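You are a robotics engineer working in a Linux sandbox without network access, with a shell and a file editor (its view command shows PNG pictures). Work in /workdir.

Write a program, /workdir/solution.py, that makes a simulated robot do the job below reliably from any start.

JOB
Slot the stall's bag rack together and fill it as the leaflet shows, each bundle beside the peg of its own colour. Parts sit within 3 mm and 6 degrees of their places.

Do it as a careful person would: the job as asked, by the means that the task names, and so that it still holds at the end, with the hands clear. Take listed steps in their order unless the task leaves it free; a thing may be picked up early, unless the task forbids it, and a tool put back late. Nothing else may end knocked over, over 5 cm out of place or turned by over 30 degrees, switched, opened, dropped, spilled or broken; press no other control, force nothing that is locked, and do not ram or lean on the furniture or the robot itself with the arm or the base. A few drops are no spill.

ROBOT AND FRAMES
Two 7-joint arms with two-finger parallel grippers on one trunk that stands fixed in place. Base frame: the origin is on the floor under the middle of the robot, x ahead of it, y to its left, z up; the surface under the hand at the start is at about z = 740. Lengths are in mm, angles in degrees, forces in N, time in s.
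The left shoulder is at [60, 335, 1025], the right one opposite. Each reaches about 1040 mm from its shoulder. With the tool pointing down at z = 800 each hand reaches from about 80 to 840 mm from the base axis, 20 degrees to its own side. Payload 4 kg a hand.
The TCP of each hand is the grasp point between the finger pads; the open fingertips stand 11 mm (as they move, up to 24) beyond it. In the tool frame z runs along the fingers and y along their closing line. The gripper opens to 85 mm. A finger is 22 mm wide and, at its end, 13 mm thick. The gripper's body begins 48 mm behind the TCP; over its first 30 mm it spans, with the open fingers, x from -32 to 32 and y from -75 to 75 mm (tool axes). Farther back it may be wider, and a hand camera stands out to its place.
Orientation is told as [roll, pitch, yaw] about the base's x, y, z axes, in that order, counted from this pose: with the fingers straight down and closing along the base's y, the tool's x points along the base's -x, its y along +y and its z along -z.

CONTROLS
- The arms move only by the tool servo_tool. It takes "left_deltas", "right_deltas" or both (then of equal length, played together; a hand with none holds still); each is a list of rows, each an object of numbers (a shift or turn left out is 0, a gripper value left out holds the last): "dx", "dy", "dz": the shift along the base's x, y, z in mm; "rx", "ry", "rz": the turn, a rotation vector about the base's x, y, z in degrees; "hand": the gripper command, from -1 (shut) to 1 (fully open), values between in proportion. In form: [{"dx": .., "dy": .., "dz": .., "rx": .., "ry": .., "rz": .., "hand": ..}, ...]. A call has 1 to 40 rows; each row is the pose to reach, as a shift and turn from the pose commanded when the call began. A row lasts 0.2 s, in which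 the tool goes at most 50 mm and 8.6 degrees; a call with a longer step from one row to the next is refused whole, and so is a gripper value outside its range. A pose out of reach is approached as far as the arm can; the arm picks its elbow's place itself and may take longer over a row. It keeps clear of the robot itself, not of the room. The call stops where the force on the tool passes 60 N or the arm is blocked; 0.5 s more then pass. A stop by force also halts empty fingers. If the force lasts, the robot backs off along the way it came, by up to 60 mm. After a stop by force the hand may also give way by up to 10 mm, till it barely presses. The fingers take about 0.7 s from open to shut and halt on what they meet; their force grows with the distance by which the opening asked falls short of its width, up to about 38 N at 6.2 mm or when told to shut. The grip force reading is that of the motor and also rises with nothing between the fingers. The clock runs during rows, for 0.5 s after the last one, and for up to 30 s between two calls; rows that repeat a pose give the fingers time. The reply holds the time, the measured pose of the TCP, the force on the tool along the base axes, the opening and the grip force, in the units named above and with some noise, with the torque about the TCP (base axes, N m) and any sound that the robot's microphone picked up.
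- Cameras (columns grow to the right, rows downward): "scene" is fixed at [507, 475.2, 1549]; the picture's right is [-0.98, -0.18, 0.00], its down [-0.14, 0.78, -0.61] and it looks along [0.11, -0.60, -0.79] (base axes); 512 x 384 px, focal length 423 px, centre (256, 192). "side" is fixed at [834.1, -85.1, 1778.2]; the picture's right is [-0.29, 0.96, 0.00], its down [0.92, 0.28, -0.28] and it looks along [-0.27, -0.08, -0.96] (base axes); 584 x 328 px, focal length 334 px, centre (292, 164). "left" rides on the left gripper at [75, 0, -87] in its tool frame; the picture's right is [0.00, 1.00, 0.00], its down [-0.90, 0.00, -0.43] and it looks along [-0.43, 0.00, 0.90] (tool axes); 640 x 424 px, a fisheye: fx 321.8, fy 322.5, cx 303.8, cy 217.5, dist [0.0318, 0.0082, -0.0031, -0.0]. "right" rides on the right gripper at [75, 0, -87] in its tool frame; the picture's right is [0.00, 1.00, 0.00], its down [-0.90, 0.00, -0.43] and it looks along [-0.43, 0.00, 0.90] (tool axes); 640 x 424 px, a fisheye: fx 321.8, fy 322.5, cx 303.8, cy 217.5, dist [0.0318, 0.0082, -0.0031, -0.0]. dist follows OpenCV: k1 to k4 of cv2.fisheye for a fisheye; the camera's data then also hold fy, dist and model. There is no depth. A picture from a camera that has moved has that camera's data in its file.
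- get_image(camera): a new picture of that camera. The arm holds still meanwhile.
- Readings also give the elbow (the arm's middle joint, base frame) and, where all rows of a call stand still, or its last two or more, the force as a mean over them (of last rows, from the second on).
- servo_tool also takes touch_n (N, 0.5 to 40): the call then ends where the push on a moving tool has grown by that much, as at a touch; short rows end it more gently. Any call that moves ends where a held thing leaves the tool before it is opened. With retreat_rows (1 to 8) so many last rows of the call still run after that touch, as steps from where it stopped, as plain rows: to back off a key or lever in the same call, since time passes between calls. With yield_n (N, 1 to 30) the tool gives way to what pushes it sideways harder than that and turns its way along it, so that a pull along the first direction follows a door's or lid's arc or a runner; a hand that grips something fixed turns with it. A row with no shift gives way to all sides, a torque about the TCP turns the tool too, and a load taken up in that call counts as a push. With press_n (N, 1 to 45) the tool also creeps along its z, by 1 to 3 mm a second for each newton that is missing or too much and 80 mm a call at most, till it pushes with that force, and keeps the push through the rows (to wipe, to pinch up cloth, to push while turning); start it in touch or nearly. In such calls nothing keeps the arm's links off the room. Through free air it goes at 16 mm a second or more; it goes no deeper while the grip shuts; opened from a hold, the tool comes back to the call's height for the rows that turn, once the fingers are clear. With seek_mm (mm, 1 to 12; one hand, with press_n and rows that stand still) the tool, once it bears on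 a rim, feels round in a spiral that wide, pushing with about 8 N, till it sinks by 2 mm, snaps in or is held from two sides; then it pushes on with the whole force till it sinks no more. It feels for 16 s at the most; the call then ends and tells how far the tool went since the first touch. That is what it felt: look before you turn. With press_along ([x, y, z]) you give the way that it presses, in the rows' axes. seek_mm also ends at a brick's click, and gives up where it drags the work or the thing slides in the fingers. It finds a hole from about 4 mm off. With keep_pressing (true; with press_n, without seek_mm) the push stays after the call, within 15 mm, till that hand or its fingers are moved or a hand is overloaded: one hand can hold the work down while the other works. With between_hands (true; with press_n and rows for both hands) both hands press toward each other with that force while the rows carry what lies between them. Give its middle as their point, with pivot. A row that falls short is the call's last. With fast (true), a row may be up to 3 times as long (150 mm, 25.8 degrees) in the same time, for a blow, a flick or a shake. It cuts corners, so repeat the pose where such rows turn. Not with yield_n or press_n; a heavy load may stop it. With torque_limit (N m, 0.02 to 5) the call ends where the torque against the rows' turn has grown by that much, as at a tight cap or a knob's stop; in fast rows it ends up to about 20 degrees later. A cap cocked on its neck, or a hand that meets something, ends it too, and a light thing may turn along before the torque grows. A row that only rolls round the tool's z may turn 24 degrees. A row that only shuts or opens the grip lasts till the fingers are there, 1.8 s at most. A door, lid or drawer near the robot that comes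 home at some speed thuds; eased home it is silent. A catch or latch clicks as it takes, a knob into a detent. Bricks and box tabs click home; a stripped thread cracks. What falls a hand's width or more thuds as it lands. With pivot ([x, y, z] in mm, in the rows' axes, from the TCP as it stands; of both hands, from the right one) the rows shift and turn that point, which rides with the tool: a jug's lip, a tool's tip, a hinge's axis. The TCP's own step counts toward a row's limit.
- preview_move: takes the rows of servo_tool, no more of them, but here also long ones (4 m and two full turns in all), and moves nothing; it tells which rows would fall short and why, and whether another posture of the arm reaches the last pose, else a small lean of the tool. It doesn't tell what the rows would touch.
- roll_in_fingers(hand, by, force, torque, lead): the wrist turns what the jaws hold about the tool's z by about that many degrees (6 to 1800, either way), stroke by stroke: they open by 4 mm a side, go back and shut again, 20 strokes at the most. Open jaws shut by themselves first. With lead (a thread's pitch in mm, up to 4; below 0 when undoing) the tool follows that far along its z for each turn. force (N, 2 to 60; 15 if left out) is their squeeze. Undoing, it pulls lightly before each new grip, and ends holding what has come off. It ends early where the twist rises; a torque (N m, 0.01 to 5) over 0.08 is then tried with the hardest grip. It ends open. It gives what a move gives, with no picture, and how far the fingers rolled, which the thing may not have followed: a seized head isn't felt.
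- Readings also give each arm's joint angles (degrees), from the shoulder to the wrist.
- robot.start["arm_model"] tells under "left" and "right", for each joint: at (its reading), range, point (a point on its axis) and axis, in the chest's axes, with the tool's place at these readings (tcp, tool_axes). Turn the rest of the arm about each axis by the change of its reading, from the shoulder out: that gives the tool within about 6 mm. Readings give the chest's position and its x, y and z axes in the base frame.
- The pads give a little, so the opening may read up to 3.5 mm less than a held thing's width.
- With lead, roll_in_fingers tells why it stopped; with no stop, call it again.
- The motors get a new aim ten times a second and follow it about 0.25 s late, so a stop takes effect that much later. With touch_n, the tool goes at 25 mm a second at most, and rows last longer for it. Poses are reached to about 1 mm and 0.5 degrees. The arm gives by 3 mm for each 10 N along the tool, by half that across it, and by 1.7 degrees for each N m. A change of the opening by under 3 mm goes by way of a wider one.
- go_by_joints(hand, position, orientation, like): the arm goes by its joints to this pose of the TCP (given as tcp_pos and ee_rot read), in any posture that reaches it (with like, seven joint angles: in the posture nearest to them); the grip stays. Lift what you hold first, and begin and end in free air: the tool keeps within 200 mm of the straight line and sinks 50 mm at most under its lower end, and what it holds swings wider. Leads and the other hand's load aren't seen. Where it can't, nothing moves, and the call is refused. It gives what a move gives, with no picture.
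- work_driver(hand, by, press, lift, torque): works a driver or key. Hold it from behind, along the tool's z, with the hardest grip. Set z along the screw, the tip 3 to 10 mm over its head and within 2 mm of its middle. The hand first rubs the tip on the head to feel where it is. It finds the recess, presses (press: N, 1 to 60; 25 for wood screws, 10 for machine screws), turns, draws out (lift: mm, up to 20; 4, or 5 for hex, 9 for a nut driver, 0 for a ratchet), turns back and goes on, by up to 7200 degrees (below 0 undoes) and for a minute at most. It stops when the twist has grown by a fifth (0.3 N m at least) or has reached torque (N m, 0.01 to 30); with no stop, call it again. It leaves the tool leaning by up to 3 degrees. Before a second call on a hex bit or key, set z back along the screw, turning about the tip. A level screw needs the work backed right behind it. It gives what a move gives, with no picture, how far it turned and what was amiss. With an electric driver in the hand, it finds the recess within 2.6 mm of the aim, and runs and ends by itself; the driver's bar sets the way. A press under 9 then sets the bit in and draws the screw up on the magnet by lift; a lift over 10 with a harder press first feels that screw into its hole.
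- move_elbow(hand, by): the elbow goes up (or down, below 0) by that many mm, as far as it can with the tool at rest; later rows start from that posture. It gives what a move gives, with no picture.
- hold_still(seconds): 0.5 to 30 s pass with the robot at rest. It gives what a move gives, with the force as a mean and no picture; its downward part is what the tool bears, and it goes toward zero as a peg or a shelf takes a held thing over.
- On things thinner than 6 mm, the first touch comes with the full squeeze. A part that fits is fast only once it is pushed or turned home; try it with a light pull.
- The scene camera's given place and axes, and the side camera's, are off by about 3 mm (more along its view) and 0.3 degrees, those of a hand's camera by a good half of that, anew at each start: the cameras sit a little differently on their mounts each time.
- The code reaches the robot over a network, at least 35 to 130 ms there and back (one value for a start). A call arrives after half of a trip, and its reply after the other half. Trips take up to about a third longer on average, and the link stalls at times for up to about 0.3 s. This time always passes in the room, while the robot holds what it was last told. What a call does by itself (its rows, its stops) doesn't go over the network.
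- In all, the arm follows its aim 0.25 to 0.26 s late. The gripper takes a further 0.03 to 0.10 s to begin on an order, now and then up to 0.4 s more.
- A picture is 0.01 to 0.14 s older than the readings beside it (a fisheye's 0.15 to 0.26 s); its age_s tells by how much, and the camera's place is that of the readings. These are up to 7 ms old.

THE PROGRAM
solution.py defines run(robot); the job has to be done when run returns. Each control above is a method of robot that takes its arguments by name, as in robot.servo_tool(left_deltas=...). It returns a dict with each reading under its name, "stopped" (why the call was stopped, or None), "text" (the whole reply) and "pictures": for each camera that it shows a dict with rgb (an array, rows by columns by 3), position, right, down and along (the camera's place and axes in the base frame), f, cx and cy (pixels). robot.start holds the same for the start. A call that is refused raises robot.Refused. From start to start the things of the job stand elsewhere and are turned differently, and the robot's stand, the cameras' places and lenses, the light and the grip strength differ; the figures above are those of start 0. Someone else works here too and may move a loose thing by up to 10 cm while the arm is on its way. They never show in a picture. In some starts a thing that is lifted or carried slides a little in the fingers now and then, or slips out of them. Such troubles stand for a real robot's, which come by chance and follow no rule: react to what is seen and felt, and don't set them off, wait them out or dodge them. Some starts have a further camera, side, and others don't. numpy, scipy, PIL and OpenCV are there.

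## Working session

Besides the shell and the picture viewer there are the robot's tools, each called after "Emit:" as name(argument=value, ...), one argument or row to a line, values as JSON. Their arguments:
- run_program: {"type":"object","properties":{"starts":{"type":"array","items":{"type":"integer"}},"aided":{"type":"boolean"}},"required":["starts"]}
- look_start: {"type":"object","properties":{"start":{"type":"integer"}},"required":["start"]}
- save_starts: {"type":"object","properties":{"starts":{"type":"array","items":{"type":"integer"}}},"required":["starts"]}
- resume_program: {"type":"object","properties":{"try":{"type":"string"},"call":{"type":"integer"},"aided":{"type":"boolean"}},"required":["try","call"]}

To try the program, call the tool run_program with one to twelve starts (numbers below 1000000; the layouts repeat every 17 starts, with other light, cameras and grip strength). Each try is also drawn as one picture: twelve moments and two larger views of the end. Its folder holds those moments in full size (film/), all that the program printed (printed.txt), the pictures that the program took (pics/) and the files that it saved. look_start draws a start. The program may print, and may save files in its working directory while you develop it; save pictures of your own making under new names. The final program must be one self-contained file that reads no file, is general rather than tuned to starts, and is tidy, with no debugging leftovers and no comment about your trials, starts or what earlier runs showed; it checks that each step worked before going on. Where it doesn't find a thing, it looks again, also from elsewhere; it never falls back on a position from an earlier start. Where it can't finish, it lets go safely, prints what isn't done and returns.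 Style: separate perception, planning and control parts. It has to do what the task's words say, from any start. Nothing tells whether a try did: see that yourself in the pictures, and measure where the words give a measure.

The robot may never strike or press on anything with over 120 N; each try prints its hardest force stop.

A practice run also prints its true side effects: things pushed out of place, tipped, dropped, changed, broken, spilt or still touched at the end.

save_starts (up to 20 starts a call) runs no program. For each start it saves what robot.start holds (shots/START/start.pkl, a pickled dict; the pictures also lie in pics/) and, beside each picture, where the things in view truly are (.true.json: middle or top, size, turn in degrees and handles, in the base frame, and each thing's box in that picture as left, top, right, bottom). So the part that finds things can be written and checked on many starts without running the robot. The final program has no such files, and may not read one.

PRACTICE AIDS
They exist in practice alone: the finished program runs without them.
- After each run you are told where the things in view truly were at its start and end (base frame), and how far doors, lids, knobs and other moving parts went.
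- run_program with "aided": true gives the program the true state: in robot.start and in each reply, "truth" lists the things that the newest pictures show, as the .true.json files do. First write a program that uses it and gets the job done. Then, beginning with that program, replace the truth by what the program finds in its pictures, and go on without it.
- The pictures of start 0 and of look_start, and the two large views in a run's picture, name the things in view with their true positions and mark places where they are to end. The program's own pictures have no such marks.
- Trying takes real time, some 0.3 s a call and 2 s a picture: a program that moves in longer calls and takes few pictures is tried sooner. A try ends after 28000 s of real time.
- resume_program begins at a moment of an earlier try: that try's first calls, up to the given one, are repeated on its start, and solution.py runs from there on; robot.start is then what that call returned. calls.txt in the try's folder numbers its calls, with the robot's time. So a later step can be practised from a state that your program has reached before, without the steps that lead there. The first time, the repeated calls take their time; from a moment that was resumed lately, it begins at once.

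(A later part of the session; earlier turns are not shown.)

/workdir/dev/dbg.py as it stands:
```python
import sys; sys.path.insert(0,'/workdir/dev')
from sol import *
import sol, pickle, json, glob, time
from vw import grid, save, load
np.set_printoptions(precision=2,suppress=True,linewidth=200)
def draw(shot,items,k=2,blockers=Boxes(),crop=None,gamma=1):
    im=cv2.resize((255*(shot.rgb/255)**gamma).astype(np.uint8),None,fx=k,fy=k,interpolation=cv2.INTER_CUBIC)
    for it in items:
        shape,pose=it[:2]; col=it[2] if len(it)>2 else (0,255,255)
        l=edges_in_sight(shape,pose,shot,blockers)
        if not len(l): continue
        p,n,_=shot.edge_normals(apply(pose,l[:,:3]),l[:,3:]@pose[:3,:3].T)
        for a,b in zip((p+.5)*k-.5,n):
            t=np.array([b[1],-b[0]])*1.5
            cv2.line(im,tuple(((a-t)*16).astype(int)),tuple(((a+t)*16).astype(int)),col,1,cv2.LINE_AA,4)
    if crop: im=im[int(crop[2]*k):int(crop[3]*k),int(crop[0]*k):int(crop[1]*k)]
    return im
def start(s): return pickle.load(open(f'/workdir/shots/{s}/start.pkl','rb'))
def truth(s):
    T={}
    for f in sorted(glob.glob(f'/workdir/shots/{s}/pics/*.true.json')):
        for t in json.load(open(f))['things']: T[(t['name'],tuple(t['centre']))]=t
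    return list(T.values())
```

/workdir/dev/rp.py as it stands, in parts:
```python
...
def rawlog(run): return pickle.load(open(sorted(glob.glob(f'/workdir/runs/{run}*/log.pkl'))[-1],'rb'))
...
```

```bash
cd /workdir; cat src/10_geom.py src/20_shapes.py
```

```text
# ======================================================================================================
# Geometry
# ======================================================================================================

X, Y, Z = np.eye(3)


def shift(x=0.0, y=0.0, z=0.0):
    pose = np.eye(4)
    pose[:3, 3] = x, y, z
    return pose


def turn(axis, degrees=1.0):
    pose = np.eye(4)
    pose[:3, :3] = Rotation.from_rotvec(np.multiply(axis, degrees), degrees=True).as_matrix()
    return pose


def twist(six):
    return shift(*six[:3]) @ turn(six[3:])


def untwist(pose):
    return np.r_[pose[:3, 3], Rotation.from_matrix(pose[:3, :3]).as_rotvec(degrees=True)]


def level(x, y, z, yaw=0.0):
    return shift(x, y, z) @ turn(Z, yaw)


def inv(pose):
    return np.linalg.inv(pose)


def apply(pose, points):
    return np.asarray(points, float) @ np.swapaxes(pose[..., :3, :3], -1, -2) + (
        pose[:3, 3] if pose.ndim == 2 else pose[..., None, :3, 3])


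def place_of(pose):
    return pose[..., :3, 3]


def yaw_of(pose):
    return float(np.degrees(np.arctan2(pose[1, 0], pose[0, 0])))


def length(vectors):
    return np.linalg.norm(vectors, axis=-1)


def unit(vectors):
    return vectors / np.maximum(length(vectors), 1e-9)[..., None]


def angle(a, b):
    return np.degrees(np.arccos(np.clip(np.sum(unit(a) * unit(b), -1), -1, 1)))


def wrap(degrees):
    return (degrees + 180.0) % 360.0 - 180.0


def distance(a, b):
    return float(length(place_of(a) - place_of(b)))


def swing(a, b):
    """The shortest turn that takes direction a to direction b, as a rotation vector."""
    return unit(np.cross(a, b)) * angle(a, b)


class Boxes:
    """A set of oriented boxes, for clearances and lines of sight."""

    def __init__(self, poses=(), halves=()):
        self.poses = np.reshape(poses, (-1, 4, 4)).astype(float)
        self.halves = np.reshape(halves, (-1, 3)).astype(float)

    @classmethod
    def spanning(cls, *spans):
        """Boxes given as (x0, x1, y0, y1, z0, z1)."""
        spans = np.reshape(spans, (-1, 3, 2))
        return cls([shift(*s.mean(1)) for s in spans], abs(spans[..., 1] - spans[..., 0]) / 2)

    @classmethod
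    def bar(cls, a, b, half):
        return cls([shift(*(a + b) / 2) @ turn(swing(Z, b - a))], [(half, half, length(b - a) / 2 + half)])

    def __add__(self, other):
        return Boxes(np.concatenate([self.poses, other.poses]), np.concatenate([self.halves, other.halves]))

    def at(self, pose):
        return Boxes(pose @ self.poses, self.halves)

    def near(self, point, reach):
        keep = self.distances(point[None])[0] < reach
        return Boxes(self.poses[keep], self.halves[keep])

    def grown(self, by):
        return Boxes(self.poses, np.maximum(self.halves + by, 0.05))

    def heights(self):
        """The lowest and the highest z of each box."""
        extent = np.sum(abs(self.poses[:, 2, :3]) * self.halves, 1)
        return self.poses[:, 2, 3] - extent, self.poses[:, 2, 3] + extent

    def each(self):
        return [Boxes(pose, half) for pose, half in zip(self.poses, self.halves)]

    def corners(self):
        signs = np.array(list(itertools.product((-1, 1), repeat=3)))
        return apply(self.poses, signs * self.halves[:, None]).reshape(-1, 3)

    def local(self, points):
        """Points in every box's own axes: points by boxes by 3."""
        axes = self.poses[:, :3, :3]
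        turned = points @ axes.transpose(1, 0, 2).reshape(3, -1)
        return turned.reshape(len(points), len(axes), 3) - np.einsum('bi,bij->bj', place_of(self.poses), axes)

    def distances(self, points):
        return length(np.maximum(abs(self.local(points)) - self.halves, 0))

    def entries(self, eye, points):
        """Where the rays from an eye through points first enter a box, as shares of the way to the points."""
        start = self.local(eye[None])
        ray = self.local(points) - start
        ray = np.where(abs(ray) < 1e-9, 1e-9, ray)
        a, b = (-self.halves - start) / ray, (self.halves - start) / ray
        enter, leave = np.minimum(a, b).max(2), np.maximum(a, b).min(2)
        return np.where((enter < leave) & (enter > 0), enter, np.inf).min(1, initial=np.inf)

    def hide(self, eye, points):
        """Which of the points cannot be seen from the eye."""
        return self.entries(eye, points) < 1

    def gaps(self, poses, others, limit=25.0):
        """Clearance from the other boxes, up to limit, with this set carried to each of the poses."""
        mine = (poses[:, None] @ self.poses).reshape(-1, 4, 4)
        halves = np.tile(self.halves, (len(poses), 1))
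        extent = (abs(mine[:, :3, :3]) @ halves[..., None])[:, None, :, 0] + limit
        extent = extent + (abs(others.poses[:, :3, :3]) @ others.halves[..., None])[..., 0]
        i, j = np.nonzero((abs(place_of(mine)[:, None] - place_of(others.poses)) < extent).all(2))
        axes_a, axes_b = mine[i, :3, :3].transpose(0, 2, 1), others.poses[j, :3, :3].transpose(0, 2, 1)
        crossed = unit(np.cross(axes_a[:, :, None], axes_b[:, None]).reshape(-1, 9, 3) + 1e-7 * axes_a[:, :1])
        axes = np.concatenate([axes_a, axes_b, crossed], 1)
        apart = abs(axes @ (place_of(others.poses[j]) - place_of(mine[i]))[..., None])
        apart -= abs(axes @ mine[i, :3, :3]) @ halves[i, :, None]
        apart -= abs(axes @ others.poses[j, :3, :3]) @ others.halves[j, :, None]
        result = np.full(len(poses), limit)
        np.minimum.at(result, i // len(self.halves), apart[..., 0].max(1, initial=-1e9))
        return result


# ======================================================================================================
# The kit and the gripper
# ======================================================================================================

def segment(a, b, spacing=8.0):
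    """Samples along a straight edge: rows of a point and the edge's direction."""
    a, b = np.asarray(a, float), np.asarray(b, float)
    count = max(2, int(round(length(b - a) / spacing)))
    inset = min(0.35, 2.0 / length(b - a))
    along = np.linspace(inset, 1 - inset, count)[:, None]
    return np.hstack([a + along * (b - a), np.tile(unit(b - a), (count, 1))])


def loop(corners, spacing=8.0):
    return np.vstack([segment(a, b, spacing) for a, b in zip(corners, np.roll(corners, -1, 0))])


def rectangle(x0, x1, y0, y1, z, spacing=8.0):
    return loop([(x0, y0, z), (x1, y0, z), (x1, y1, z), (x0, y1, z)], spacing)


def circle(x, y, z, radius, count=10):
    a = np.arange(count) * 2 * np.pi / count
    return np.c_[x + radius * np.cos(a), y + radius * np.sin(a), z + 0 * a, -np.sin(a), np.cos(a), 0 * a]


def prism(outline, thickness, spacing=8.0):
    """The edges of an outline in the x-z plane that is extruded along y."""
    half = thickness / 2
    faces = [loop([(x, y, z) for x, z in outline], spacing) for y in (-half, half)]
    return np.vstack(faces + [segment((x, -half, z), (x, half, z), 1.5 + thickness / 12) for x, z in outline])


def notched(width, height, slots=(), slot_width=6.4, depth=0.0):
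    """A plate's outline with slots cut from its top edge (depth > 0) or its bottom edge (depth < 0)."""
    w, h = width / 2, height / 2 * (-1 if depth < 0 else 1)
    outline = [(w, h), (w, -h), (-w, -h), (-w, h)]
    for x in slots:
        x0, x1 = x - slot_width / 2, x + slot_width / 2
        outline += [(x0, h), (x0, h - depth), (x1, h - depth), (x1, h)]
    return outline


class Shape:
    """A thing's model: the boxes that it fills and the edges that it shows."""

    def __init__(self, name, boxes, lines):
        self.name, self.boxes, self.lines = name, boxes, lines
        corners = boxes.corners()
        self.size = corners.max(0) - corners.min(0)
        self.flips = [np.eye(4), turn(X, 180)]        # the ways round in which it fills the same box

    def edges(self, eye):
        """The edge samples that the thing itself leaves in sight of an eye, given in its own frame."""
        return self.lines[~self.boxes.grown(-0.4).hide(eye, self.lines[:, :3])]


def assembly(members):
    """Shapes, each given with its pose, as one shape."""
    lines = [np.c_[apply(pose, shape.lines[:, :3]), shape.lines[:, 3:] @ pose[:3, :3].T] for shape, pose in members]
    return Shape('assembly', sum((shape.boxes.at(pose) for shape, pose in members), Boxes()), np.vstack(lines))


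class PegShape(Shape):
    """A round head on a stem; the origin is the middle of the head and the stem points along -z."""
    RADIUS, HALF, STEM_RADIUS, TIP = 9.5, 10.0, 4.0, -24.0

    def __init__(self):
        boxes = Boxes.spanning((-8.5, 8.5, -8.5, 8.5, -self.HALF, self.HALF), (-4, 4, -4, 4, self.TIP, -self.HALF))
        super().__init__('peg', boxes, np.zeros((0, 6)))
        self.size = np.array([19.0, 19.0, 34.0])

    def edges(self, eye):
        head = self.outline(eye, self.RADIUS, -self.HALF, self.HALF, 1.0)
        stem = self.outline(eye, self.STEM_RADIUS, self.TIP, -self.HALF, 0.5)
        ray = eye - stem[:, :3]
        sight = stem[:, None, :3] + np.linspace(1, 30, 20)[:, None] * unit(ray)[:, None]
        hidden = ((length(sight[..., :2]) < self.RADIUS + 0.5) & (abs(sight[..., 2]) < self.HALF)).any(1)
        return np.vstack([head, stem[~hidden & (stem[:, 2] < -self.HALF - 1)]])

    @staticmethod
    def outline(eye, radius, low, high, bevel):
        toward = np.arctan2(eye[1], eye[0])
        spread = np.arccos(min(1.0, radius / max(length(eye[:2]), 1e-6)))
        rows = []
        for z, outward in ((low, -1), (high, 1)):
            rim = circle(0, 0, z - outward * bevel * 0.4, radius - bevel * 0.4, int(radius * 3))
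            facing = rim[:, :2] @ eye[:2] > radius ** 2
            rows.append(rim[facing != ((eye[2] - z) * outward > 0)])
        if spread > 0.3:
            for a in (toward - spread, toward + spread):
                x, y = radius * np.cos(a), radius * np.sin(a)
                rows.append(segment((x, y, low), (x, y, high), 3.0))
        return np.vstack(rows)


def plate(name, width, thickness, height, **slots):
    boxes = Boxes([np.eye(4)], [(width / 2, thickness / 2, height / 2)])
    return Shape(name, boxes, prism(notched(width, height, **slots), thickness))


COLOURS = ('red', 'green', 'purple', 'orange')        # from the sign's end to the front, as on the leaflet
# Paints, by hue, least saturation and how far brightness makes up for saturation (see tones_of).
PAINTS = {'red': (10, 0.45, 0), 'green': (-147, 0.3, 0), 'purple': (68, 0.33, 0), 'orange': (-54, 0.54, 0.7),
          'teal': (172, 0.22, 0), 'wood': (-52, 0.13, 0)}
WALL_Y = (96.0, 48.0, 0.0, -48.0, -96.0)
BAY_Y = (72.0, 24.0, -24.0, -72.0)
GROOVE_X, PEG_X, POST_X, POST_Y = 88.5, 122.0, 60.0, 132.0
BASE_HEIGHT, BAR_HEIGHT, SOCKET_DEPTH = 22.0, 20.0, 14.0
POST_SLOT, SIGN_NOTCH, BAND = 26.0, 12.0, 13.0
TABLE, STAND_FLOOR = 740.0, 6.0
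WORKSPACE = (180, 980, -700, 560)
BAR_HOLES = (-130.0, -78.0, -26.0, 26.0)
BAR_POSTS = (78.0, 130.0)
STAND_SLOTS = np.arange(-140.0, 141.0, 40.0)

SIDE = plate('side', 228, 6, 68, slots=WALL_Y[::-1], slot_width=7.0, depth=27.0)
WALL = plate('wall', 208, 6, 64, slots=(-GROOVE_X, GROOVE_X), depth=-27.0)
SIGN = plate('sign', 200, 4, 70, slots=(-POST_X, POST_X), slot_width=16.4, depth=-SIGN_NOTCH)
SIGN.lines = np.vstack([SIGN.lines] + [                                # its printed panels
    loop([(-94.5, y, -19.6), (94.5, y, -19.6), (94.5, y, 29.5), (-94.5, y, 29.5)], 12.0) for y in (-2, 2)])
POST = plate('post', 16, 16, 140, slots=(0,), slot_width=4.4, depth=POST_SLOT)
POST.lines = POST.lines[:, [1, 0, 2, 4, 3, 5]]                         # its slot runs along x, as the sign does
POST.flips = [flip @ turn(Z, degrees) for flip in POST.flips for degrees in (0, 90)]
BUNDLE = plate('bundle', 163, 34, 103)
BUNDLE.lines = np.vstack([BUNDLE.lines] + [                            # its band
    segment((x, y, z), end, spacing) for x in (-BAND, BAND) for y, z in ((-17, 51.5), (17, -51.5))
    for end, spacing in (((x, -y, z), 3.0), ((x, y, -z), 10.0))])
PEG = PegShape()

# The rack's frame lies on the base's top face, midway between the grooves: x toward the pegs, y toward the sign.
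BASE_OUTLINE = (-107.75, 138.25, -126.0, 152.0)
BASE = Shape('base', Boxes.spanning((*BASE_OUTLINE, -BASE_HEIGHT, 0)), np.vstack(
    [rectangle(*BASE_OUTLINE, 0, 16.0)]
    + [rectangle(x - 3.2, x + 3.2, -114.2, 114.2, 0, 10.0) for x in (-GROOVE_X, GROOVE_X)]
    + [rectangle(x - 8.2, x + 8.2, POST_Y - 8.2, POST_Y + 8.2, 0, 4.0) for x in (-POST_X, POST_X)]
    + [circle(PEG_X, y, 0, 4.2) for y in BAY_Y]))
# The bar in which the pegs and posts are kept; its frame lies on its top face with x toward the posts.
BAR = Shape('bar', Boxes.spanning((-154, 154, -20, 20, -BAR_HEIGHT, 0)), np.vstack(
    [rectangle(-154, 154, -20, 20, z, 14.0) for z in (0, -BAR_HEIGHT)] + [circle(x, 0, 0, 4.2) for x in BAR_HOLES]
    + [segment((x, -18, z), (x, 18, z), 2.5) for x in (-154, 154) for z in (0, -BAR_HEIGHT)]))

# The plates' stand; its frame lies on the table, with x along the plates.
STAND_COMBS = ((-48, -28), (28, 48))
STAND = Shape('stand', Boxes.spanning((-79.5, 79.5, -157.5, 157.5, 0, STAND_FLOOR),
                                      *((*comb, -157.5, 157.5, STAND_FLOOR, 22) for comb in STAND_COMBS)), np.vstack(
    [rectangle(-79.5, 79.5, -157.5, 157.5, STAND_FLOOR, 12.0)]
    + [rectangle(*comb, y + 4, y + 36, 22) for comb in STAND_COMBS for y in STAND_SLOTS[:-1]]))
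# The leaflet's board; its frame lies midway on its foot, with z up the board and x out of its back.
LEAFLET = Shape('leaflet', Boxes.spanning((0, 4, -210, 210, 0, 300)),
                loop([(0, -210, 0), (0, 210, 0), (0, 210, 300), (0, -210, 300)], 14.0))
LEAFLET_LEAN = 30.0

# The edges of the open finger pads in the tool frame, by which a hand's camera is located on its mount.
PADS = Shape('pads', Boxes.spanning((0, 1, 0, 1, -301, -300)), np.vstack([
    segment(np.multiply(a, (1, side, 1)), np.multiply(b, (1, side, 1)), spacing)
    for side in (-1, 1) for a, b, spacing in (
        ((11, 42.9, -24), (11, 42.9, 8), 3), ((11, 49.6, -24), (11, 49.6, 8), 3),
        ((11, 42.9, 10.2), (11, 49.6, 10.2), 1.2), ((11, 42.9, -26.7), (11, 49.6, -26.7), 1.2),
        ((9, 42.6, 10.2), (-8, 42.6, 10.2), 2), ((-10.1, 42.6, -22), (-10.1, 42.6, 6), 3))]))
CAMERA_MOUNT = shift(75, 0, -87) @ turn(Y, -25.5) @ turn(Z, 90)
PAD_DEPTH = 14.0                                      # how far beyond the TCP the pads bear on a held part
DOWN = turn(Y, 180)                                   # the tool's axes with the fingers straight down


def finger_reach(width):
    """How far the fingertips stand beyond the TCP at an opening."""
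    return float(np.interp(width, (0, 20, 35, 47, 65, 85), (24.0, 23.6, 22.5, 21.0, 17.3, 11.0)))


def sliding_freedoms(grip):
    """Which of a held part's six freedoms the pads leave open, given its pose in the tool frame."""
    closing = abs(grip[1, :3]) > 0.7
    return np.r_[~closing, closing]


def gripper_boxes(width, back=0.0):
    """The hand at an opening, in the tool frame, with the room that it takes to draw back along its fingers."""
    y, tip = width / 2, finger_reach(width)
    pairs = [(-11, 11, y, y + 13, tip - 45, tip),                      # finger
             (-13, 13, y + 3, y + 32, tip - 57, tip - 43),             # its lever
             (-13, 13, y + 25, y + 35, tip - 57, tip - 27),            # the lever's heel
             (-19.5, 19.5, min(y + 3, 6), y + 17, -60, tip - 45),      # inner link
             (-15, 15, 57, 75, -95, -36),                              # outer link
             (-30, 30, 20, 40, -100, -62)]
    mirrored = [(x0, x1, -y1, -y0, z0, z1) for x0, x1, y0, y1, z0, z1 in pairs]
    spans = [*pairs, *mirrored,
             (-30, 30, -24, 24, -100, -49),                            # palm
             (-15, 15, -57, 57, -95, -72),
             (-38, 38, -38, 38, -310, -100),                           # wrist
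             (-54, -29, -17, 17, -122, -82),
             (38, 99, -16, 16, -128, -90),                             # camera
             (63, 90, -16, 16, -90, -83),
             (35, 82, -46, 46, -180, -128)]
    return Boxes.spanning(*(np.array(spans) - (0, 0, 0, 0, back, 0)))
```

```bash
cd /workdir/dev; cat d.sh; cat drop.py plan1.py wrap.py; cat k9.py; ls . keep; ls ../runs* -d 2>/dev/null; ls /workdir
```

```text
#!/bin/bash
# d.sh run from to  : compact debug lines
sed -e 's/array(//g; s/\])/]/g; s/  */ /g; s/\[ /[/g; s/ \]/]/g; s/\. /.0 /g; s/ ,/,/g; s/-0\.0/0/g; s/\b0\.0/0/g; s/the commanded pose.*//' /workdir/runs/$1*/dbg.txt | awk -F'[][]' -v a=${2:-0} -v b=${3:-99999} '$2>=a && $2<=b' | cut -c1-${W:-170}


import os, random, resource
def _slot():
    try:
        os.makedirs('/tmp/slots', exist_ok=True)
        for i in range(100):
            try: os.mkdir(f'/tmp/slots/{i}'); return i
            except FileExistsError: pass
    except Exception: pass
    return random.randrange(100)
DROP = dict(plan=None, done=0, armed=None)
_pick, _servo = Job.pick, Hand.servo
def pick(self, hand, move):
    DROP['armed'] = None
    _pick(self, hand, move)
    if DROP['plan'] is None:
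        DROP['slot'] = _slot(); DROP['plan'] = list(PLANS[DROP['slot'] % len(PLANS)]); print('PLAN', DROP['slot'], DROP['plan'])
    part = move.part; n = sum(bool(p.seat) for p in self.scene.all(part.shape))
    for item in DROP['plan']:
        if item[0] == part.shape.name and n >= item[1] and move.target and any(distance(self.scene.pose(s), self.scene.pose(move.target)) < 1 for s in seats_for(part)):
            DROP['plan'].remove(item); DROP['armed'] = [hand, item[2]]; break
Job.pick = pick
_follow = Hand.follow
def servo(self, poses, opening=None, **options):
    a = DROP['armed']
    if a and a[0] is self and self.part and a[1] >= 1000:
        a[1] -= 1000
        if a[1] < len(poses):
            DROP['armed'] = None; k = a[1]; poses = poses[:k + 3]; start = self.pose; rows = []
            for j, pose in enumerate(poses):
                six = np.r_[place_of(pose) - place_of(start), untwist(pose @ inv(start))[3:]]
                rows.append(dict(zip(('dx', 'dy', 'dz', 'rx', 'ry', 'rz'), np.round(six, 3).tolist())))
                if j >= k: rows[-1]['hand'] = float(min(1, (self.width + 8) / 42.5 - 1))
            self.readings = self.other.readings = self.robot.servo_tool(**{f'{self.side}_deltas': rows})
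            self.pose = self.measured(); self.gain = 1.0
            _servo(self, [self.pose] * 2, 0.0)
            print('DROPPED', self.part, 'row', k)
            return False
        a[1] += 1000 - len(poses)
    return _servo(self, poses, opening, **options)
def follow(self, legs, opening=None, mm=40.0, degrees=7.0, **options):
    a = DROP['armed']
    if a and a[0] is self and self.part and a[1] < 1000 and len(legs) == 3:
        n = 0; last = self.pose
        for leg in legs:
            if distance(last, leg[-1]) > 0.05: n += len(resample(np.array([last, *leg]), mm, degrees)) + 1; last = leg[-1]
        a[1] = 1000 + min(int(a[1] * n), n - 1)
    return _follow(self, legs, opening, mm, degrees, **options)
Hand.servo, Hand.follow = servo, follow
_run2 = run
def run(robot):
    _run2(robot)
    import builtins; builtins.print('rss', resource.getrusage(resource.RUSAGE_SELF).ru_maxrss // 1024)
PLANS = [[('side', 0, .1), ('side', 1, .5), ('wall', 0, .3), ('wall', 1, .6)],
         [('side', 0, .55), ('wall', 0, .1), ('wall', 1, .5), ('wall', 2, .8)],
         [('side', 0, .8), ('side', 1, .35), ('wall', 0, .45), ('wall', 2, .7)],
         [('side', 0, .4), ('wall', 0, .6), ('wall', 1, .95), ('wall', 2, .3)],
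         [('side', 1, .7), ('wall', 0, .8), ('wall', 3, .5), ('post', 0, .4), ('post', 1, .7)]]
def debug_hook(self):
    for p in self.scene.parts:
        if not p.place and not p.held:
            print('GIVEN UP', p); p.place = p.seat = Place('table', shift(2000, 2000 + 200 * self.scene.parts.index(p), 800))
Job.debug_hook = debug_hook
_next = Planner.next_move
def next_move(self):
    sc = self.scene
    if DROP['plan'] is not None and not DROP['plan'] and not DROP['armed'] and not any(p.place and p.place.awry and not p.seat for p in sc.parts): raise RuntimeError('STOP')
    for _ in range(3):
        move = _next(self)
        if move: return move
        for p in sc.due():
            if p.place and p.place.awry: print('NO RESCUE', p); p.seat = p.place
Planner.next_move = next_move
Job.MOST_SETBACKS = 12
_fast = Scene.fast
Scene.fast = lambda self, name: [p for p in _fast(self, name) if name == 'bar' or p.seat.frame == 'rack']


import pickle, traceback, time
np.set_printoptions(precision=2, suppress=True, linewidth=200)
_run = run
EVENTS = []
def _pack(v, scene):
    if isinstance(v, Shot): return ('shot', v._i, v.pose, v.robot_boxes.poses, v.robot_boxes.halves)
    if isinstance(v, Part): return ('part', scene.parts.index(v))
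    if isinstance(v, Boxes): return ('boxes', v.poses, v.halves)
    if isinstance(v, Place): return ('place', dict(v.__dict__))
    if isinstance(v, Match): return ('match', dict(v.__dict__))
    if isinstance(v, Shape): return ('shape', v.name)
    if isinstance(v, list): return ('list', [_pack(x, scene) for x in v])
    return ('raw', copy.deepcopy(v))
def _snap(scene):
    return dict(frames=dict(scene.frames), parts=[(_pack(p.place, scene), _pack(p.seat, scene), p.held) for p in scene.parts])
def _spy(index):
    init = Shot.__init__
    def shot_init(self, picture, *a, **k):
        init(self, picture, *a, **k); self._i = picture.get('_i')
    Shot.__init__ = shot_init
    depth = [0]
    for name, f in list(vars(Observer).items()):
        if callable(f) and not name.startswith('_'):
            def g(self, *a, _f=f, _n=name, **k):
                e = None
                if depth[0] == 0:
                    e = dict(i=index(), name=_n, args=[_pack(x, self.scene) for x in a], kw={n: _pack(x, self.scene) for n, x in k.items()}, scene=_snap(self.scene))
                    EVENTS.append(e)
                depth[0] += 1
                try: r = _f(self, *a, **k)
                finally: depth[0] -= 1
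                if e: e['after'] = _snap(self.scene)
                return r
            setattr(Observer, name, g)
class Recorder:
    def __init__(s, robot):
        s._r = robot; s.start = robot.start; s.Refused = robot.Refused; s.log = []; s.log.append(('start', {}, s._slim(robot.start)))
    def _slim(s, rep):
        for k, p in (rep.get('pictures') or {}).items(): p['_i'] = (len(s.log), k)
        rep = dict(rep)
        if rep.get('pictures'):
            rep['pictures'] = {k: dict(p, rgb=cv2.imencode('.png', np.asarray(p['rgb'], np.uint8), [cv2.IMWRITE_PNG_COMPRESSION, 1])[1]) for k, p in rep['pictures'].items()}
        return rep
    def __getattr__(s, name):
        def call(**kw):
            rep = getattr(s._r, name)(**kw)
            s.log.append((name, kw, s._slim(rep)))
            return rep
        return call
def run(robot):
    import builtins
    rec = Recorder(robot); out = open('dbg.txt', 'w')
    _spy(lambda: len(rec.log) - 1)
    def pr(*a, **k):
        builtins.print('[%d]' % (len(rec.log) - 1), *a, file=out, flush=True)
        if not str(a[0]).startswith(('  ', 'MOVE', 'missing')): builtins.print(*a)
    globals()['print'] = pr
    t0 = time.time()
    try:
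        _run(rec)
    except Exception:
        pr('CRASH', traceback.format_exc()[-900:])
    finally:
        pr('real', round(time.time() - t0), 'cpu', round(time.process_time()), 'calls', len(rec.log))
        pickle.dump(rec.log, open('log.pkl', 'wb'))
        pickle.dump(EVENTS, open('events.pkl', 'wb'))
from rp import *
log=rawlog(sys.argv[1]); a,b=int(sys.argv[2]),int(sys.argv[3]); side=sys.argv[4]
prev=pose_of(log[0][2],side)
for i,(n,kw,rep) in enumerate(log[1:],1):
    if n=='servo_tool' and f'{side}_deltas' in kw:
        r=kw[f'{side}_deltas'][-1]; now=pose_of(rep,side)
        d=np.array([r['dx'],r['dy'],r['dz']])
        if a<=i<=b: print(i,len(kw[f'{side}_deltas']),'moved-asked',fmt(place_of(now)-place_of(prev)-d),'at',place_of(now).round(),'d',d.round(),'rot',np.round([r['rx'],r['ry'],r['rz']]),fmt(rep[f'{side}_wrist_force']),np.round(rep[f'{side}_joint angles']).astype(int),(rep['stopped'] or '')[:30])
        prev=now
.:
arm_model0.txt
b1.py
b2.py
ba.py
ba2.py
ba3.py
build.py
d.sh
d1.py
d2.py
dbg.py
drop.py
e1.py
e2.py
e3.py
e4.py
e5.py
e6.py
e7.py
e8.py
ed.py
f1.py
f2.py
f3.py
f4.py
fake.py
fall0.pkl
fall1.pkl
fall10.pkl
fall11.pkl
fall12.pkl
fall13.pkl
fall15.pkl
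fall16.pkl
fall2.pkl
fall3.pkl
fall4.pkl
fall5.pkl
fall6.pkl
fall7.pkl
fall8.pkl
fall9.pkl
g1.py
g2.py
g3.py
g4.py
g5.py
g6.py
g7.py
k1.py
k10.py
k11.py
k12.py
k13.py
k2.py
k3.py
k4.py
k5.py
k6.py
k7.py
k8.py
k9.py
keep
lay0.pkl
lay1.pkl
lay10.pkl
lay11.pkl
lay12.pkl
lay13.pkl
lay14.pkl
lay15.pkl
lay16.pkl
lay2.pkl
lay3.pkl
lay4.pkl
lay5.pkl
lay6.pkl
lay7.pkl
lay8.pkl
lay9.pkl
lib0.py
mkev.py
mkset.py
moved.py
n.py
o1.py
o2.py
o3.py
o4.py
o5.py
o6.py
p1.py
plan1.py
q0.py
q1.py
q2.py
q3.py
q4.py
q5.py
r1.py
r2.py
r3.py
r4.py
r5.py
r6.py
rp.py
run_survey.py
s2.py
s3.py
slides.py
sol.py
sol_010.py
src_bak1
sv.py
t1.py
t2.py
t3.py
t4.py
v1.py
vw.py
wrap.py

keep:
fall0.pkl
fall1.pkl
fall10.pkl
fall11.pkl
fall12.pkl
fall13.pkl
fall15.pkl
fall16.pkl
fall2.pkl
fall3.pkl
fall4.pkl
fall5.pkl
fall6.pkl
fall7.pkl
fall8.pkl
fall9.pkl
fall_0_1.pkl
fall_10_1.pkl
fall_11_1.pkl
fall_12_1.pkl
fall_13_1.pkl
fall_15_1.pkl
fall_16_1.pkl
fall_1_1.pkl
fall_1_2.pkl
fall_2_1.pkl
fall_3_1.pkl
fall_4_1.pkl
fall_5_1.pkl
fall_5_2.pkl
fall_6_1.pkl
fall_7_1.pkl
fall_8_1.pkl
fall_8_2.pkl
fall_9_1.pkl
../runs
dev
pics
runs
shots
solution.py
src
start0
tt.py
v
```

```bash
cd /workdir/dev; cat rp.py fake.py r4.py r1.py
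```

```text
from dbg import *
def loadlog(run):
    f=sorted(glob.glob(f'/workdir/runs/{run}*/log.pkl'))[-1] if not run.startswith('/') else run
    log=pickle.load(open(f,'rb'))
    for _,_,rep in log:
        for p in (rep.get('pictures') or {}).values(): p['rgb']=cv2.imdecode(p['rgb'],1)
    return log
class End(Exception): pass
class Replay:
    class Refused(Exception): pass
    def __init__(s,log,stop=None,strict=True): s.log=log; s.start=log[0][2]; s.i=0; s.stop=stop or len(log)-1; s.strict=strict
    def __getattr__(s,name):
        def call(**kw):
            if s.i>=s.stop: raise End
            s.i+=1; n,k,rep=s.log[s.i]
            if n!=name or set(k)!=set(kw) or (name=='get_image' and k!=kw): raise End(f'diverged at {s.i}: {n} {list(k)} vs {name} {list(kw)}')
            return rep
        return call
def replay(run,stop=None,quiet=True):
    """job state just before call stop+1"""
    import builtins
    r=Replay(loadlog(run),stop); job=Job(r)
    sol.print=(lambda *a,**k:None) if quiet else (lambda *a,**k:builtins.print('[%d]'%r.i,*a))
    try: job.do()
    except End as e:
        if e.args: print(e)
    except Setback as e: print('Setback',e)
    sol.print=builtins.print
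    return job,r
def calls(run,stop=None):
    """replay and collect every match_part call: (index, part, pose, shots, slack, blockers, span, match, kind, truth)"""
    import builtins,inspect
    r=Replay(loadlog(run),stop); job=Job(r); out=[]; orig=Observer.match_part
    def mp(self,part,pose,shots,slack,blockers,span=0.0):
        m=orig(self,part,pose,shots,slack,blockers,span)
        tr=[t for k in (r.i-1,r.i) for t in (r.log[k][2].get('truth') or [])] if r.log[r.i-1][0]=='get_image' else r.log[r.i][2].get('truth')
        out.append(dict(i=r.i,part=copy.copy(part),pose=pose,shots=shots,slack=slack,blockers=blockers,span=span,match=m,kind=inspect.stack()[1].function,truth=tr,look=self.scene.lookalikes(part) if part.shape is PEG else None,hands={h.side:h.pose for h in (job.left,job.right)},rack=self.scene.frames['rack']))
        return m
    Observer.match_part=mp; sol.print=lambda *a,**k:None
    try: job.do()
    except (End,Setback) as e: print('end',r.i,e)
    Observer.match_part=orig; sol.print=builtins.print
    for c in out:
        c['shape']=c['part'].shape.name; c['colour']=c['part'].colour; del c['part']
    return out
SHAPES={s.name:s for s in (SIDE,WALL,SIGN,POST,BUNDLE,PEG)}
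def show(c,poses=None,half=110,k=2,gamma=.8):
    ims=[]; shp=SHAPES[c['shape']]
    poses=poses or [c['match'].pose if c['match'] else c['pose']]
    for sh in c['shots']:
        u,v=sh.project(place_of(poses[0]))[0]; H,W=sh.rgb.shape[:2]; u=np.clip(u,half,W-half); v=np.clip(v,half,H-half)
        im=draw(sh,[(shp,p,col) for p,col in zip(poses,((0,255,255),(255,0,255)))],k=k,blockers=c['blockers'],crop=(u-half,u+half,v-half,v+half),gamma=gamma)
        im=cv2.resize(im,(int(2*half*k),)*2); cv2.putText(im,f"{c['i']} {c['kind']}",(5,18),0,.6,(255,255,0),2); ims.append(im)
    return ims
NAMES={'side':'slotted side','wall':'cross wall','sign':'stall sign','post':'sign post','peg':'marker peg','bundle':'bag bundle'}
def dataset(*runs):
    for run in runs:
        for c in pickle.load(open(f'/tmp/set_{run}.pkl','rb')):
            c['run']=run; c['get']=lambda c=c:[Shot(s['pic'],s['boxes'],s['pose']) for s in c['shots']]
            ts=[t for t in c['truth'] or [] if NAMES[c['shape']] in t['name'] and (c['shape'] not in('peg','bundle') or c['colour'] in t['name'])]
            c['t']=min(ts,key=lambda t:length(t['centre']-place_of(c['pose'])),default=None)
            yield c
def terr(c,pose):
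    t=c['t']
    if t is None or pose is None: return None
    ctr=apply(pose,[0,0,-7]) if c['shape']=='peg' else place_of(pose)
    return np.r_[(ctr-t['centre'])@pose[:3,:3],angle(pose[:3,2],Z)-t['tilt']]
def fmt(v): return '-' if v is None else '['+' '.join('%.1f'%x for x in v)+']'
def pose_of(rep,s):
    roll,pitch,yaw=rep[f'{s}_ee_rot']; return shift(*rep[f'{s}_tcp_pos'])@turn(Z,yaw)@turn(Y,pitch)@turn(X,roll)@DOWN
def rawlog(run): return pickle.load(open(sorted(glob.glob(f'/workdir/runs/{run}*/log.pkl'))[-1],'rb'))
def pic(log,i):
    p=dict(list(log[i][2]['pictures'].values())[0]); p['rgb']=cv2.imdecode(p['rgb'],1); return p
def tr(log,i,name=''): return [t for t in log[i][2].get('truth') or [] if name in t['name']]
class Ev:
    def __init__(s,log,e,run): s.log,s.e,s.i,s.name,s.run=log,e,e['i'],e['name'],run
    def unpack(s,v,scene):
        k=v[0]
        if k=='shot':
            p=dict(s.log[v[1][0]][2]['pictures'][v[1][1]]); p['rgb']=cv2.imdecode(p['rgb'],1)
            sh=Shot(p,Boxes(v[3],v[4]),v[2]); sh._i=v[1]; return sh
        if k=='part': return scene.parts[v[1]]
        if k=='boxes': return Boxes(v[1],v[2])
        if k=='place': return Place(**v[1])
        if k=='match': return Match(**v[1])
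        if k=='shape': return SHAPES[v[1]]
        if k=='list': return [s.unpack(x,scene) for x in v[1]]
        return v[1]
    def scene(s,which='scene'):
        sc=Scene(); d=s.e[which]; sc.frames=dict(d['frames'])
        for p,(a,b,h) in zip(sc.parts,d['parts']): p.place=s.unpack(a,sc); p.seat=p.place if b[0]=='place' else None; p.held=h
        return sc
    def load(s):
        sc=s.scene(); return sc,Observer(sc),[s.unpack(a,sc) for a in s.e['args']]
    def part(s):
        return next((Scene().parts[a[1]] for a in s.e['args'] if a[0]=='part'),None)
    def truth(s,part,near):
        ts=[t for k in (s.i-1,s.i) for t in tr(s.log,k,NAMES[part.shape.name]) if part.shape not in (PEG,BUNDLE) or part.colour in t['name']]
        t=min(ts,key=lambda t:length(t['centre']-near),default=None)
        return t if t and length(t['centre']-near)<40 else None
def events(runs,*names):
    for run in runs.split():
        log=rawlog(run)
        for e in pickle.load(open(sorted(glob.glob(f'/workdir/runs/{run}*'))[-1]+'/events.pkl','rb')):
            if not names or e['name'] in names: yield Ev(log,e,run)
R10='010_start5 010_start0 010_start13 010_start2 010_start3 010_start12'
from r1 import *
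from scipy.spatial.transform import Rotation as R
import builtins, traceback
class Fake:
    class Refused(Exception): pass
    def __init__(s):
        am=eval(open('arm_model0.txt').read()); s.arms={k:Arm(k,am[k],np.array([0,0,1025.])) for k in('left','right')}
        s.pose={k:a.parked() for k,a in s.arms.items()}; s.w={'left':85.,'right':85.}; s.t=0; s.grab={'left':0,'right':0}; s.spin={k:float(a.posture(s.pose[k])[2]) for k,a in s.arms.items()}
        s.start=s.rep(); s.start['arm_model']=am; s.start['chest position']=[0,0,1025.]; s.minm=99
    def rep(s):
        r=dict(t=round(s.t,1),stopped=None,pictures={})
        for k,a in s.arms.items():
            p=s.pose[k]; r[k+'_tcp_pos']=place_of(p).tolist(); r[k+'_ee_rot']=R.from_matrix((p@DOWN)[:3,:3]).as_euler('xyz',degrees=True).tolist(); r[k+'_width']=s.w[k]; r[k+'_wrist_force']=[0,0,0]
            w,b,sp,f=a.posture(p); r[k+'_elbow']=(w-f).tolist(); r[k+'_joint angles']=[0,20,0,90,0,b,-a.sign*s.spin[k]]
        return r
    def servo_tool(s,left_deltas=None,right_deltas=None,**o):
        for k,rows in (('left',left_deltas),('right',right_deltas)):
            if not rows: continue
            assert 1<=len(rows)<=40; p0=s.pose[k]; last=p0; a=s.arms[k]
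            for r in rows:
                p=turn([r.get('rx',0),r.get('ry',0),r.get('rz',0)])@p0; p[:3,3]=place_of(p0)+[r.get('dx',0),r.get('dy',0),r.get('dz',0)]
                assert distance(p,last)<=50.01 and turned_between(np.array([p,last]))[0]<=8.61,'long row'
                last=p; s.spin[k]+=wrap(float(a.posture(p)[2])-s.spin[k]); s.minm=min(s.minm,a.margin(p,strict=False),170-abs(s.spin[k]))
                if 'hand' in r: s.w[k]=max((r['hand']+1)*42.5,s.grab[k] if r['hand']<-.99 else 0)
            s.pose[k]=last
        s.t+=0.5+0.2*len(left_deltas or right_deltas); return s.rep()
def fakejob(sc):
    rb=Fake(); job=Job(rb); job.scene=sc; job.observer=Observer(sc); job.planner=Planner(sc,[job.left.arm,job.right.arm]); ob=job.observer
    Hand.look=lambda self:None
    ob.confirm=lambda *a:True; ob.in_hand=lambda p,t,g,s:g; ob.register=lambda n,s,h:s
    ob.examine=lambda p,t,g,s: g@turn(X,180) if p.shape is BUNDLE and g[2,2]>0 else g
    def cp(part,place,shots,**k):
        part.place=place; part.seat=place if any(distance(sc.pose(s),sc.pose(place))<1 for s in seats_for(part)) else None; return True
    ob.check_place=cp
    def lower(hand,goal,target,option): return hand.glide(shift(z=option.drop)@goal)
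    job.lower=lower
    job.sound=lambda hand,goal,g: hand.glide(goal)
    return job,rb
def play(job,rb,until,most=8,verbose=True):
    sol.print=lambda *a:None; out=[]; sc=job.scene; fails=0
    for _ in range(most):
        if until(): return True,out
        m=job.next_move(False)
        if m is None: out.append('NONE'); break
        out.append(md(sc,m)); rb.grab[m.arm.side]=getattr(m,'width',0); rb.minm=99
        try: job.make(m)
        except Setback as e: out.append('  SETBACK '+str(e))
        if rb.minm<0: out.append('  MARGIN %.0f'%rb.minm)
    return until(),out
if __name__=='__main__':
  for n in eval(sys.argv[1]):
    try: sc,arms=fallscene(n)
    except FileNotFoundError: continue
    for p in sc.parts:
        if not p.place: p.place=p.seat=Place('table',shift(2000,2000+200*sc.parts.index(p),800))
    aw=[p for p in sc.parts if p.place.awry]; job,rb=fakejob(sc); t0=time.time()
    ok,out=play(job,rb,lambda:all(p.seat or (p.place and not p.place.awry and p not in sc.due()) for p in aw))
    print(n,ok,'t',round(rb.t),'cpu',round(time.time()-t0)); print('\n'.join('    '+o[:150] for o in out))
from fake import *
def layscene(s):
    L=pickle.load(open(f'lay{s}.pkl','rb')); sc=Scene()
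    sc.frames.update(rack=L['rack'],bar=L['bar'],leaflet=L['leaf'])
    P=np.array([place_of(p) for n,p in L['PL']]); sc.frames['stand']=level((P[:,0].max()+P[:,0].min())/2,np.median(P[:,1]),740,90)
    for n,shp in {'side':SIDE,'wall':WALL,'sign':SIGN}.items():
        for part,p in zip(sc.all(shp),[p for k,p in L['PL'] if k==n]): part.place=sc.place_at(part,p)
    for part,p in zip(sc.all(POST),L['posts']): part.place=sc.place_at(part,p)
    for part in sc.all(PEG): part.place=sc.place_at(part,L['pegs'][part.colour])
    for part in sc.all(BUNDLE): part.place=sc.place_at(part,L['B'][part.colour])
    sc.table=L['table']; return sc
if __name__=='__main__':
  for s in eval(sys.argv[1]):
    sc=layscene(s); job,rb=fakejob(sc); t0=time.time(); aw=[str(p) for p in sc.parts if p.place.awry]
    ok,out=play(job,rb,lambda:not sc.due(),45)
    print(s,ok,len(out),'t',round(rb.t),'cpu',round(time.time()-t0),aw); 
    for o in out:
        if 'rack' not in o and '> bar' not in o: print('     ',o[:140])
from dbg import *
def fallscene(n):
    d=pickle.load(open(f'keep/fall{n}.pkl','rb')); sc=Scene(); sc.frames=d['frames']; sc.table=d['table']
    for p,(pl,seat) in zip(sc.parts,d['parts']):
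        p.place=pl and Place(**pl); p.seat=p.place if seat else None
    am=eval(open('arm_model0.txt').read())
    return sc,[Arm(k,am[k],np.array([0,0,1025.])) for k in('left','right')]
def gd(g): return 'pad%s z%s y%s'%(apply(g,14*Z).round().astype(int),g[:3,2].round(1),g[:3,1].round(1))
def md(sc,m):
    if m is None: return 'None'
    s='%s %s w%.0f c%.0f %s'%(m.part,m.arm.side,m.width,m.cost,gd(m.grasp))
    if m.pick and m.offer is None: s+=' lean %.0f o%.0f'%(angle((sc.frames[m.part.place.frame]@m.pick.local@m.grasp)[:3,2],-Z),m.pick.opening)
    if m.offer is not None: t=m.pick.local@m.grasp; s+=' OFFER %s z%s take z%s'%(place_of(m.offer).round(),m.offer[:3,2].round(1),t[:3,2].round(1))
    if m.target: s+=' -> '+m.target.frame+str(place_of(m.target.local).round())
    return s
if __name__=='__main__':
  for n in eval(sys.argv[1]):
    try: sc,arms=fallscene(n)
    except FileNotFoundError: continue
    pl=Planner(sc,arms)
    for p in sc.parts:
        if not p.place: p.place=p.seat=Place('table',shift(2000,2000+200*sc.parts.index(p),800))
    for p in sc.parts:
        if p.place.awry:
            t0=time.time(); ch=pl.chain(p,pl.stops_for(p)); t1=time.time()
            print(n,p,[md(sc,m) for m in ch or []],'t %.1f'%(t1-t0))
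            if ch and ch[-1].part is p:
                m=ch[-1]; keep=p.place; p.place=None
                print('      ',md(sc,pl.onward(p,m.arm,m.grasp,m.width)),'t %.1f'%(time.time()-t1)); p.place=keep
```

```bash
cd /workdir/dev; W=200 ./d.sh 016_start56 190 215; OMP_NUM_THREADS=1 python3 k9.py 016_start56 196 203 right;  OMP_NUM_THREADS=1 python3 k9.py 016_start56 190 203 left; python3 - <<'E'
from rp import *
log=rawlog('016_start56')
for i in (199,200,201):
    print(i,log[i][0],{k:(len(v) if hasattr(v,'__len__') else v) for k,v in log[i][1].items()}); print(log[i][2]['text'][:900])
E
```

```text
[194] examine side 0 (0.8, 128, [0.2, -0.3, 1.4, 0.9, 1.0, 0.7]) (0.49, 148, [0.4, 0.9, -1.4, 1.4, -0.8, -0.3])
[194] MOVE side right pick offer ('rack', [-88.0, 0, 20.0], 0) pad [-24.0 0 8.] [0 0 -1.] 30 t 487.0
[200] in hand side 46 (0.65, [0.6, -0.6, -0.2]) (0.79, [1.3, 8.3, -5.3]) 
[201] servo right [-164.5 -107.4 -8.4 0.6 -60.7 -50.6] [0.1 -0.2 0.3] 
[201] taken 30.7 [14.7 -110.9 294.3 0.6 -60.7 -50.6] [0.1 -0.2 0.3]
[203] servo right [-184.2 -106.7 1.7 0.6 -60.9 -50.7] [0.2 -0.4 0.6] 
[203] Setback: the side could not be handed over
[204] examine side 0 (0.82, 39, [0.2, 0.2, -0.8, -0.8, -0.6, -0.5]) (0.73, 37, [0.2, -0.4, 0.1, 1.0, 0.1, 0.6])
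[204] MOVE side right pick offer ('rack', [-88.0, 0, 20.0], 0) pad [24.0 0 8.] [0 0 -1.] 32 t 509.1
[204] Setback: no clear way for the left hand
[205] examine side 0 (0.82, 39, [0, 0.3, -0.4, -0.7, -0.3, -0.1]) (0.77, 35, [-0.1, -0.5, 0, 0.3, 0, 0.2])
[205] MOVE side right pick offer ('rack', [-88.0, 0, 20.0], 0) pad [-23.0 0 8.] [0.5 0 -0.9] 33 t 509.1
[205] Setback: no clear way for the left hand
[206] examine side 0 (0.87, 39, [0, 0.3, -0.2, -0.4, -0.1, -0.2]) (0.74, 35, [0, -0.4, 0, 0.3, 0, 0.2])
[206] MOVE side right pick offer ('rack', [-88.0, 0, 20.0], 0) pad [-1.0 0 8.] [-0.3 0 -0.9] 34 t 509.1
[206] Setback: no clear way for the left hand
[207] examine side 0 (0.87, 39, [0, 0.5, -0.1, -0.2, -0.1, -0.3]) (0.77, 35, [0, -0.4, 0, 0.2, 0, 0.2])
[207] MOVE side right pick offer ('rack', [-88.0, 0, 20.0], 0) pad [-24.0 0 8.] [0 0 -1.] 36 t 509.1
[207] Setback: no clear way for the left hand
[208] examine side 0 (0.85, 39, [0, 0.3, 0, -0.1, 0, -0.2]) (0.74, 35, [0, -0.4, 0, 0.3, 0, 0.2])
[208] MOVE side right pick offer ('rack', [-88.0, 0, 20.0], 0) pad [23.0 0 8.] [-0.5 0 -0.9] 36 t 509.1
[208] Setback: no clear way for the left hand
[209] examine side 0 (0.87, 39, [0, 0.3, 0, 0.1, 0, -0.1]) (0.77, 35, [-0.1, -0.4, 0, 0.5, 0, 0.1])
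[209] MOVE side right pick offer ('rack', [-88.0, 0, 20.0], 0) pad [1.0 0 8.] [0.5 0 -0.9] 36 t 509.1
[209] Setback: no clear way for the left hand
[210] examine side 0 (0.87, 39, [0, 0.2, 0, -0.1, 0, -0.1]) (0.77, 35, [0, -0.1, 0, 0.4, 0, 0.])
[210] MOVE side right pick offer ('rack', [-88.0, 0, 20.0], 0) pad [-25.0 0 8.] [-0.6 0 -0.8] 36 t 509.1
[210] Setback: no clear way for the left hand
[211] examine side 0 (0.87, 38, [0, 0.1, 0, 0.1, 0, -0.1]) (0.74, 35, [-0.1, -0.3, 0, 0.4, 0, 0.1])
[211] MOVE side right pick offer ('rack', [-88.0, 0, 20.0], 0) pad [24.0 0 8.] [0 0 -1.] 38 t 509.1
[211] Setback: no clear way for the left hand
[212] examine side 0 (0.85, 39, [-0., -0., 0., -0., 0., 0.]) (0.74, 35, [-0.1, -0.2, 0, 0.4, 0, 0.])
[212] MOVE side right pick offer ('rack', [-88.0, 0, 20.0], 0) pad [25.0 0 8.] [0.6 0 -0.8] 39 t 509.1
[212] Setback: no clear way for the left hand
[213] Not done: no clear way for the right hand
[213] real 618 cpu 157 calls 214
198 13 moved-asked [0.9 2.2 -1.8] at [ 477.  -45. 1193.] d [  5.  37. 237.] rot [-18. -37. -48.] [-0.6 0.1 0.0] [ 44   2   1  88  19  57 -67] 
201 22 moved-asked [154.1 60.2 106.2] at [ 415.  164. 1125.] d [-217.  149. -174.] rot [  26.  -76. -100.] [0.1 -0.2 0.3] [  92   41   22   67   53   81 -150] 
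202 2 moved-asked [-0.1 -0.4 0.1] at [ 415.  163. 1125.] d [0. 0. 0.] rot [-0.  0.  0.] [-1.0 0.2 -0.3] [  92   41   21   68   53   81 -150] 
203 15 moved-asked [176.2 58.0 104.6] at [ 415.  163. 1125.] d [-176.  -58. -105.] rot [ 16. -47. -62.] [0.2 -0.4 0.6] [  92   41   21   68   53   81 -150] 
190 5 moved-asked [-0.3 1.4 1.1] at [509. 129. 791.] d [ 0.  0. 11.] rot [ 0.  0. -0.] [0.1 0.1 -1.3] [ 51  49  44  98 -43  51  12] 
191 22 moved-asked [-0.5 1.1 -2.4] at [509. 130. 879.] d [ 0.  0. 90.] rot [0. 0. 0.] [0.7 -0.1 0.0] [ 54  41  50  93 -35  62   6] 
195 27 moved-asked [0.6 -0.1 0.9] at [ 491.   38. 1045.] d [-18. -92. 165.] rot [-21.  70. 107.] [-0.3 -0.5 -0.9] [ 30  39  45  92 -77 103 -91] 
196 7 moved-asked [-1.6 -1.4 -2.6] at [ 487.   24. 1027.] d [ -3. -12. -15.] rot [-4. 15.  6.] [0.1 0.1 -0.2] [  23   42   34   95  -80  101 -100] 
197 23 moved-asked [1.4 -0.5 1.0] at [ 431.  459. 1030.] d [-58. 435.   2.] rot [  26.  -76. -100.] [0.1 -0.6 -0.6] [ 12  14  40  96 -10  73  10] 
199 get_image {'camera': 4}
taken
200 get_image {'camera': 5}
taken
201 servo_tool {'right_deltas': 22}
t: 507.4
left_tcp_pos: [430.8, 458.7, 1030.0]
left_ee_rot: [0.0, 0.0, -159.8]
left_wrist_force: [-0.4, 0.0, -1.0]
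left_ft_torque: [0.03, -0.08, 0.02]
left_width: 68.2
left_grip_force: 37.2
left_joint angles: [12.2, 14.4, 40.3, 96.0, -9.7, 73.1, 10.0]
left_elbow: [169.8, 314.5, 1429.2]
right_tcp_pos: [414.8, 163.5, 1125.3]
right_ee_rot: [-58.6, 38.6, 95.6]
right_wrist_force: [0.1, -0.2, 0.3]
right_ft_torque: [-0.02, 0.01, -0.03]
right_width: 30.7
right_grip_force: 0.0
right_joint angles: [92.4, 41.3, 21.5, 67.3, 52.9, 80.9, -150.5]
right_elbow: [53.5, -49.3, 1339.9]
right hand out of reach, approached as far as the arm can: row 8 (row 8: the arm would meet the other arm; short by 5.0 mm and 1.0 degrees)
right joints allow a turn about the tool's z of: [20.0, -70.0]
chest position: [0.2, -0.1, 1026.1]
chest axes: [[1.0, 0.0, 0.0], [0.0, 1.0, 0.0], [0.0, 0.0, 1.0]]
```

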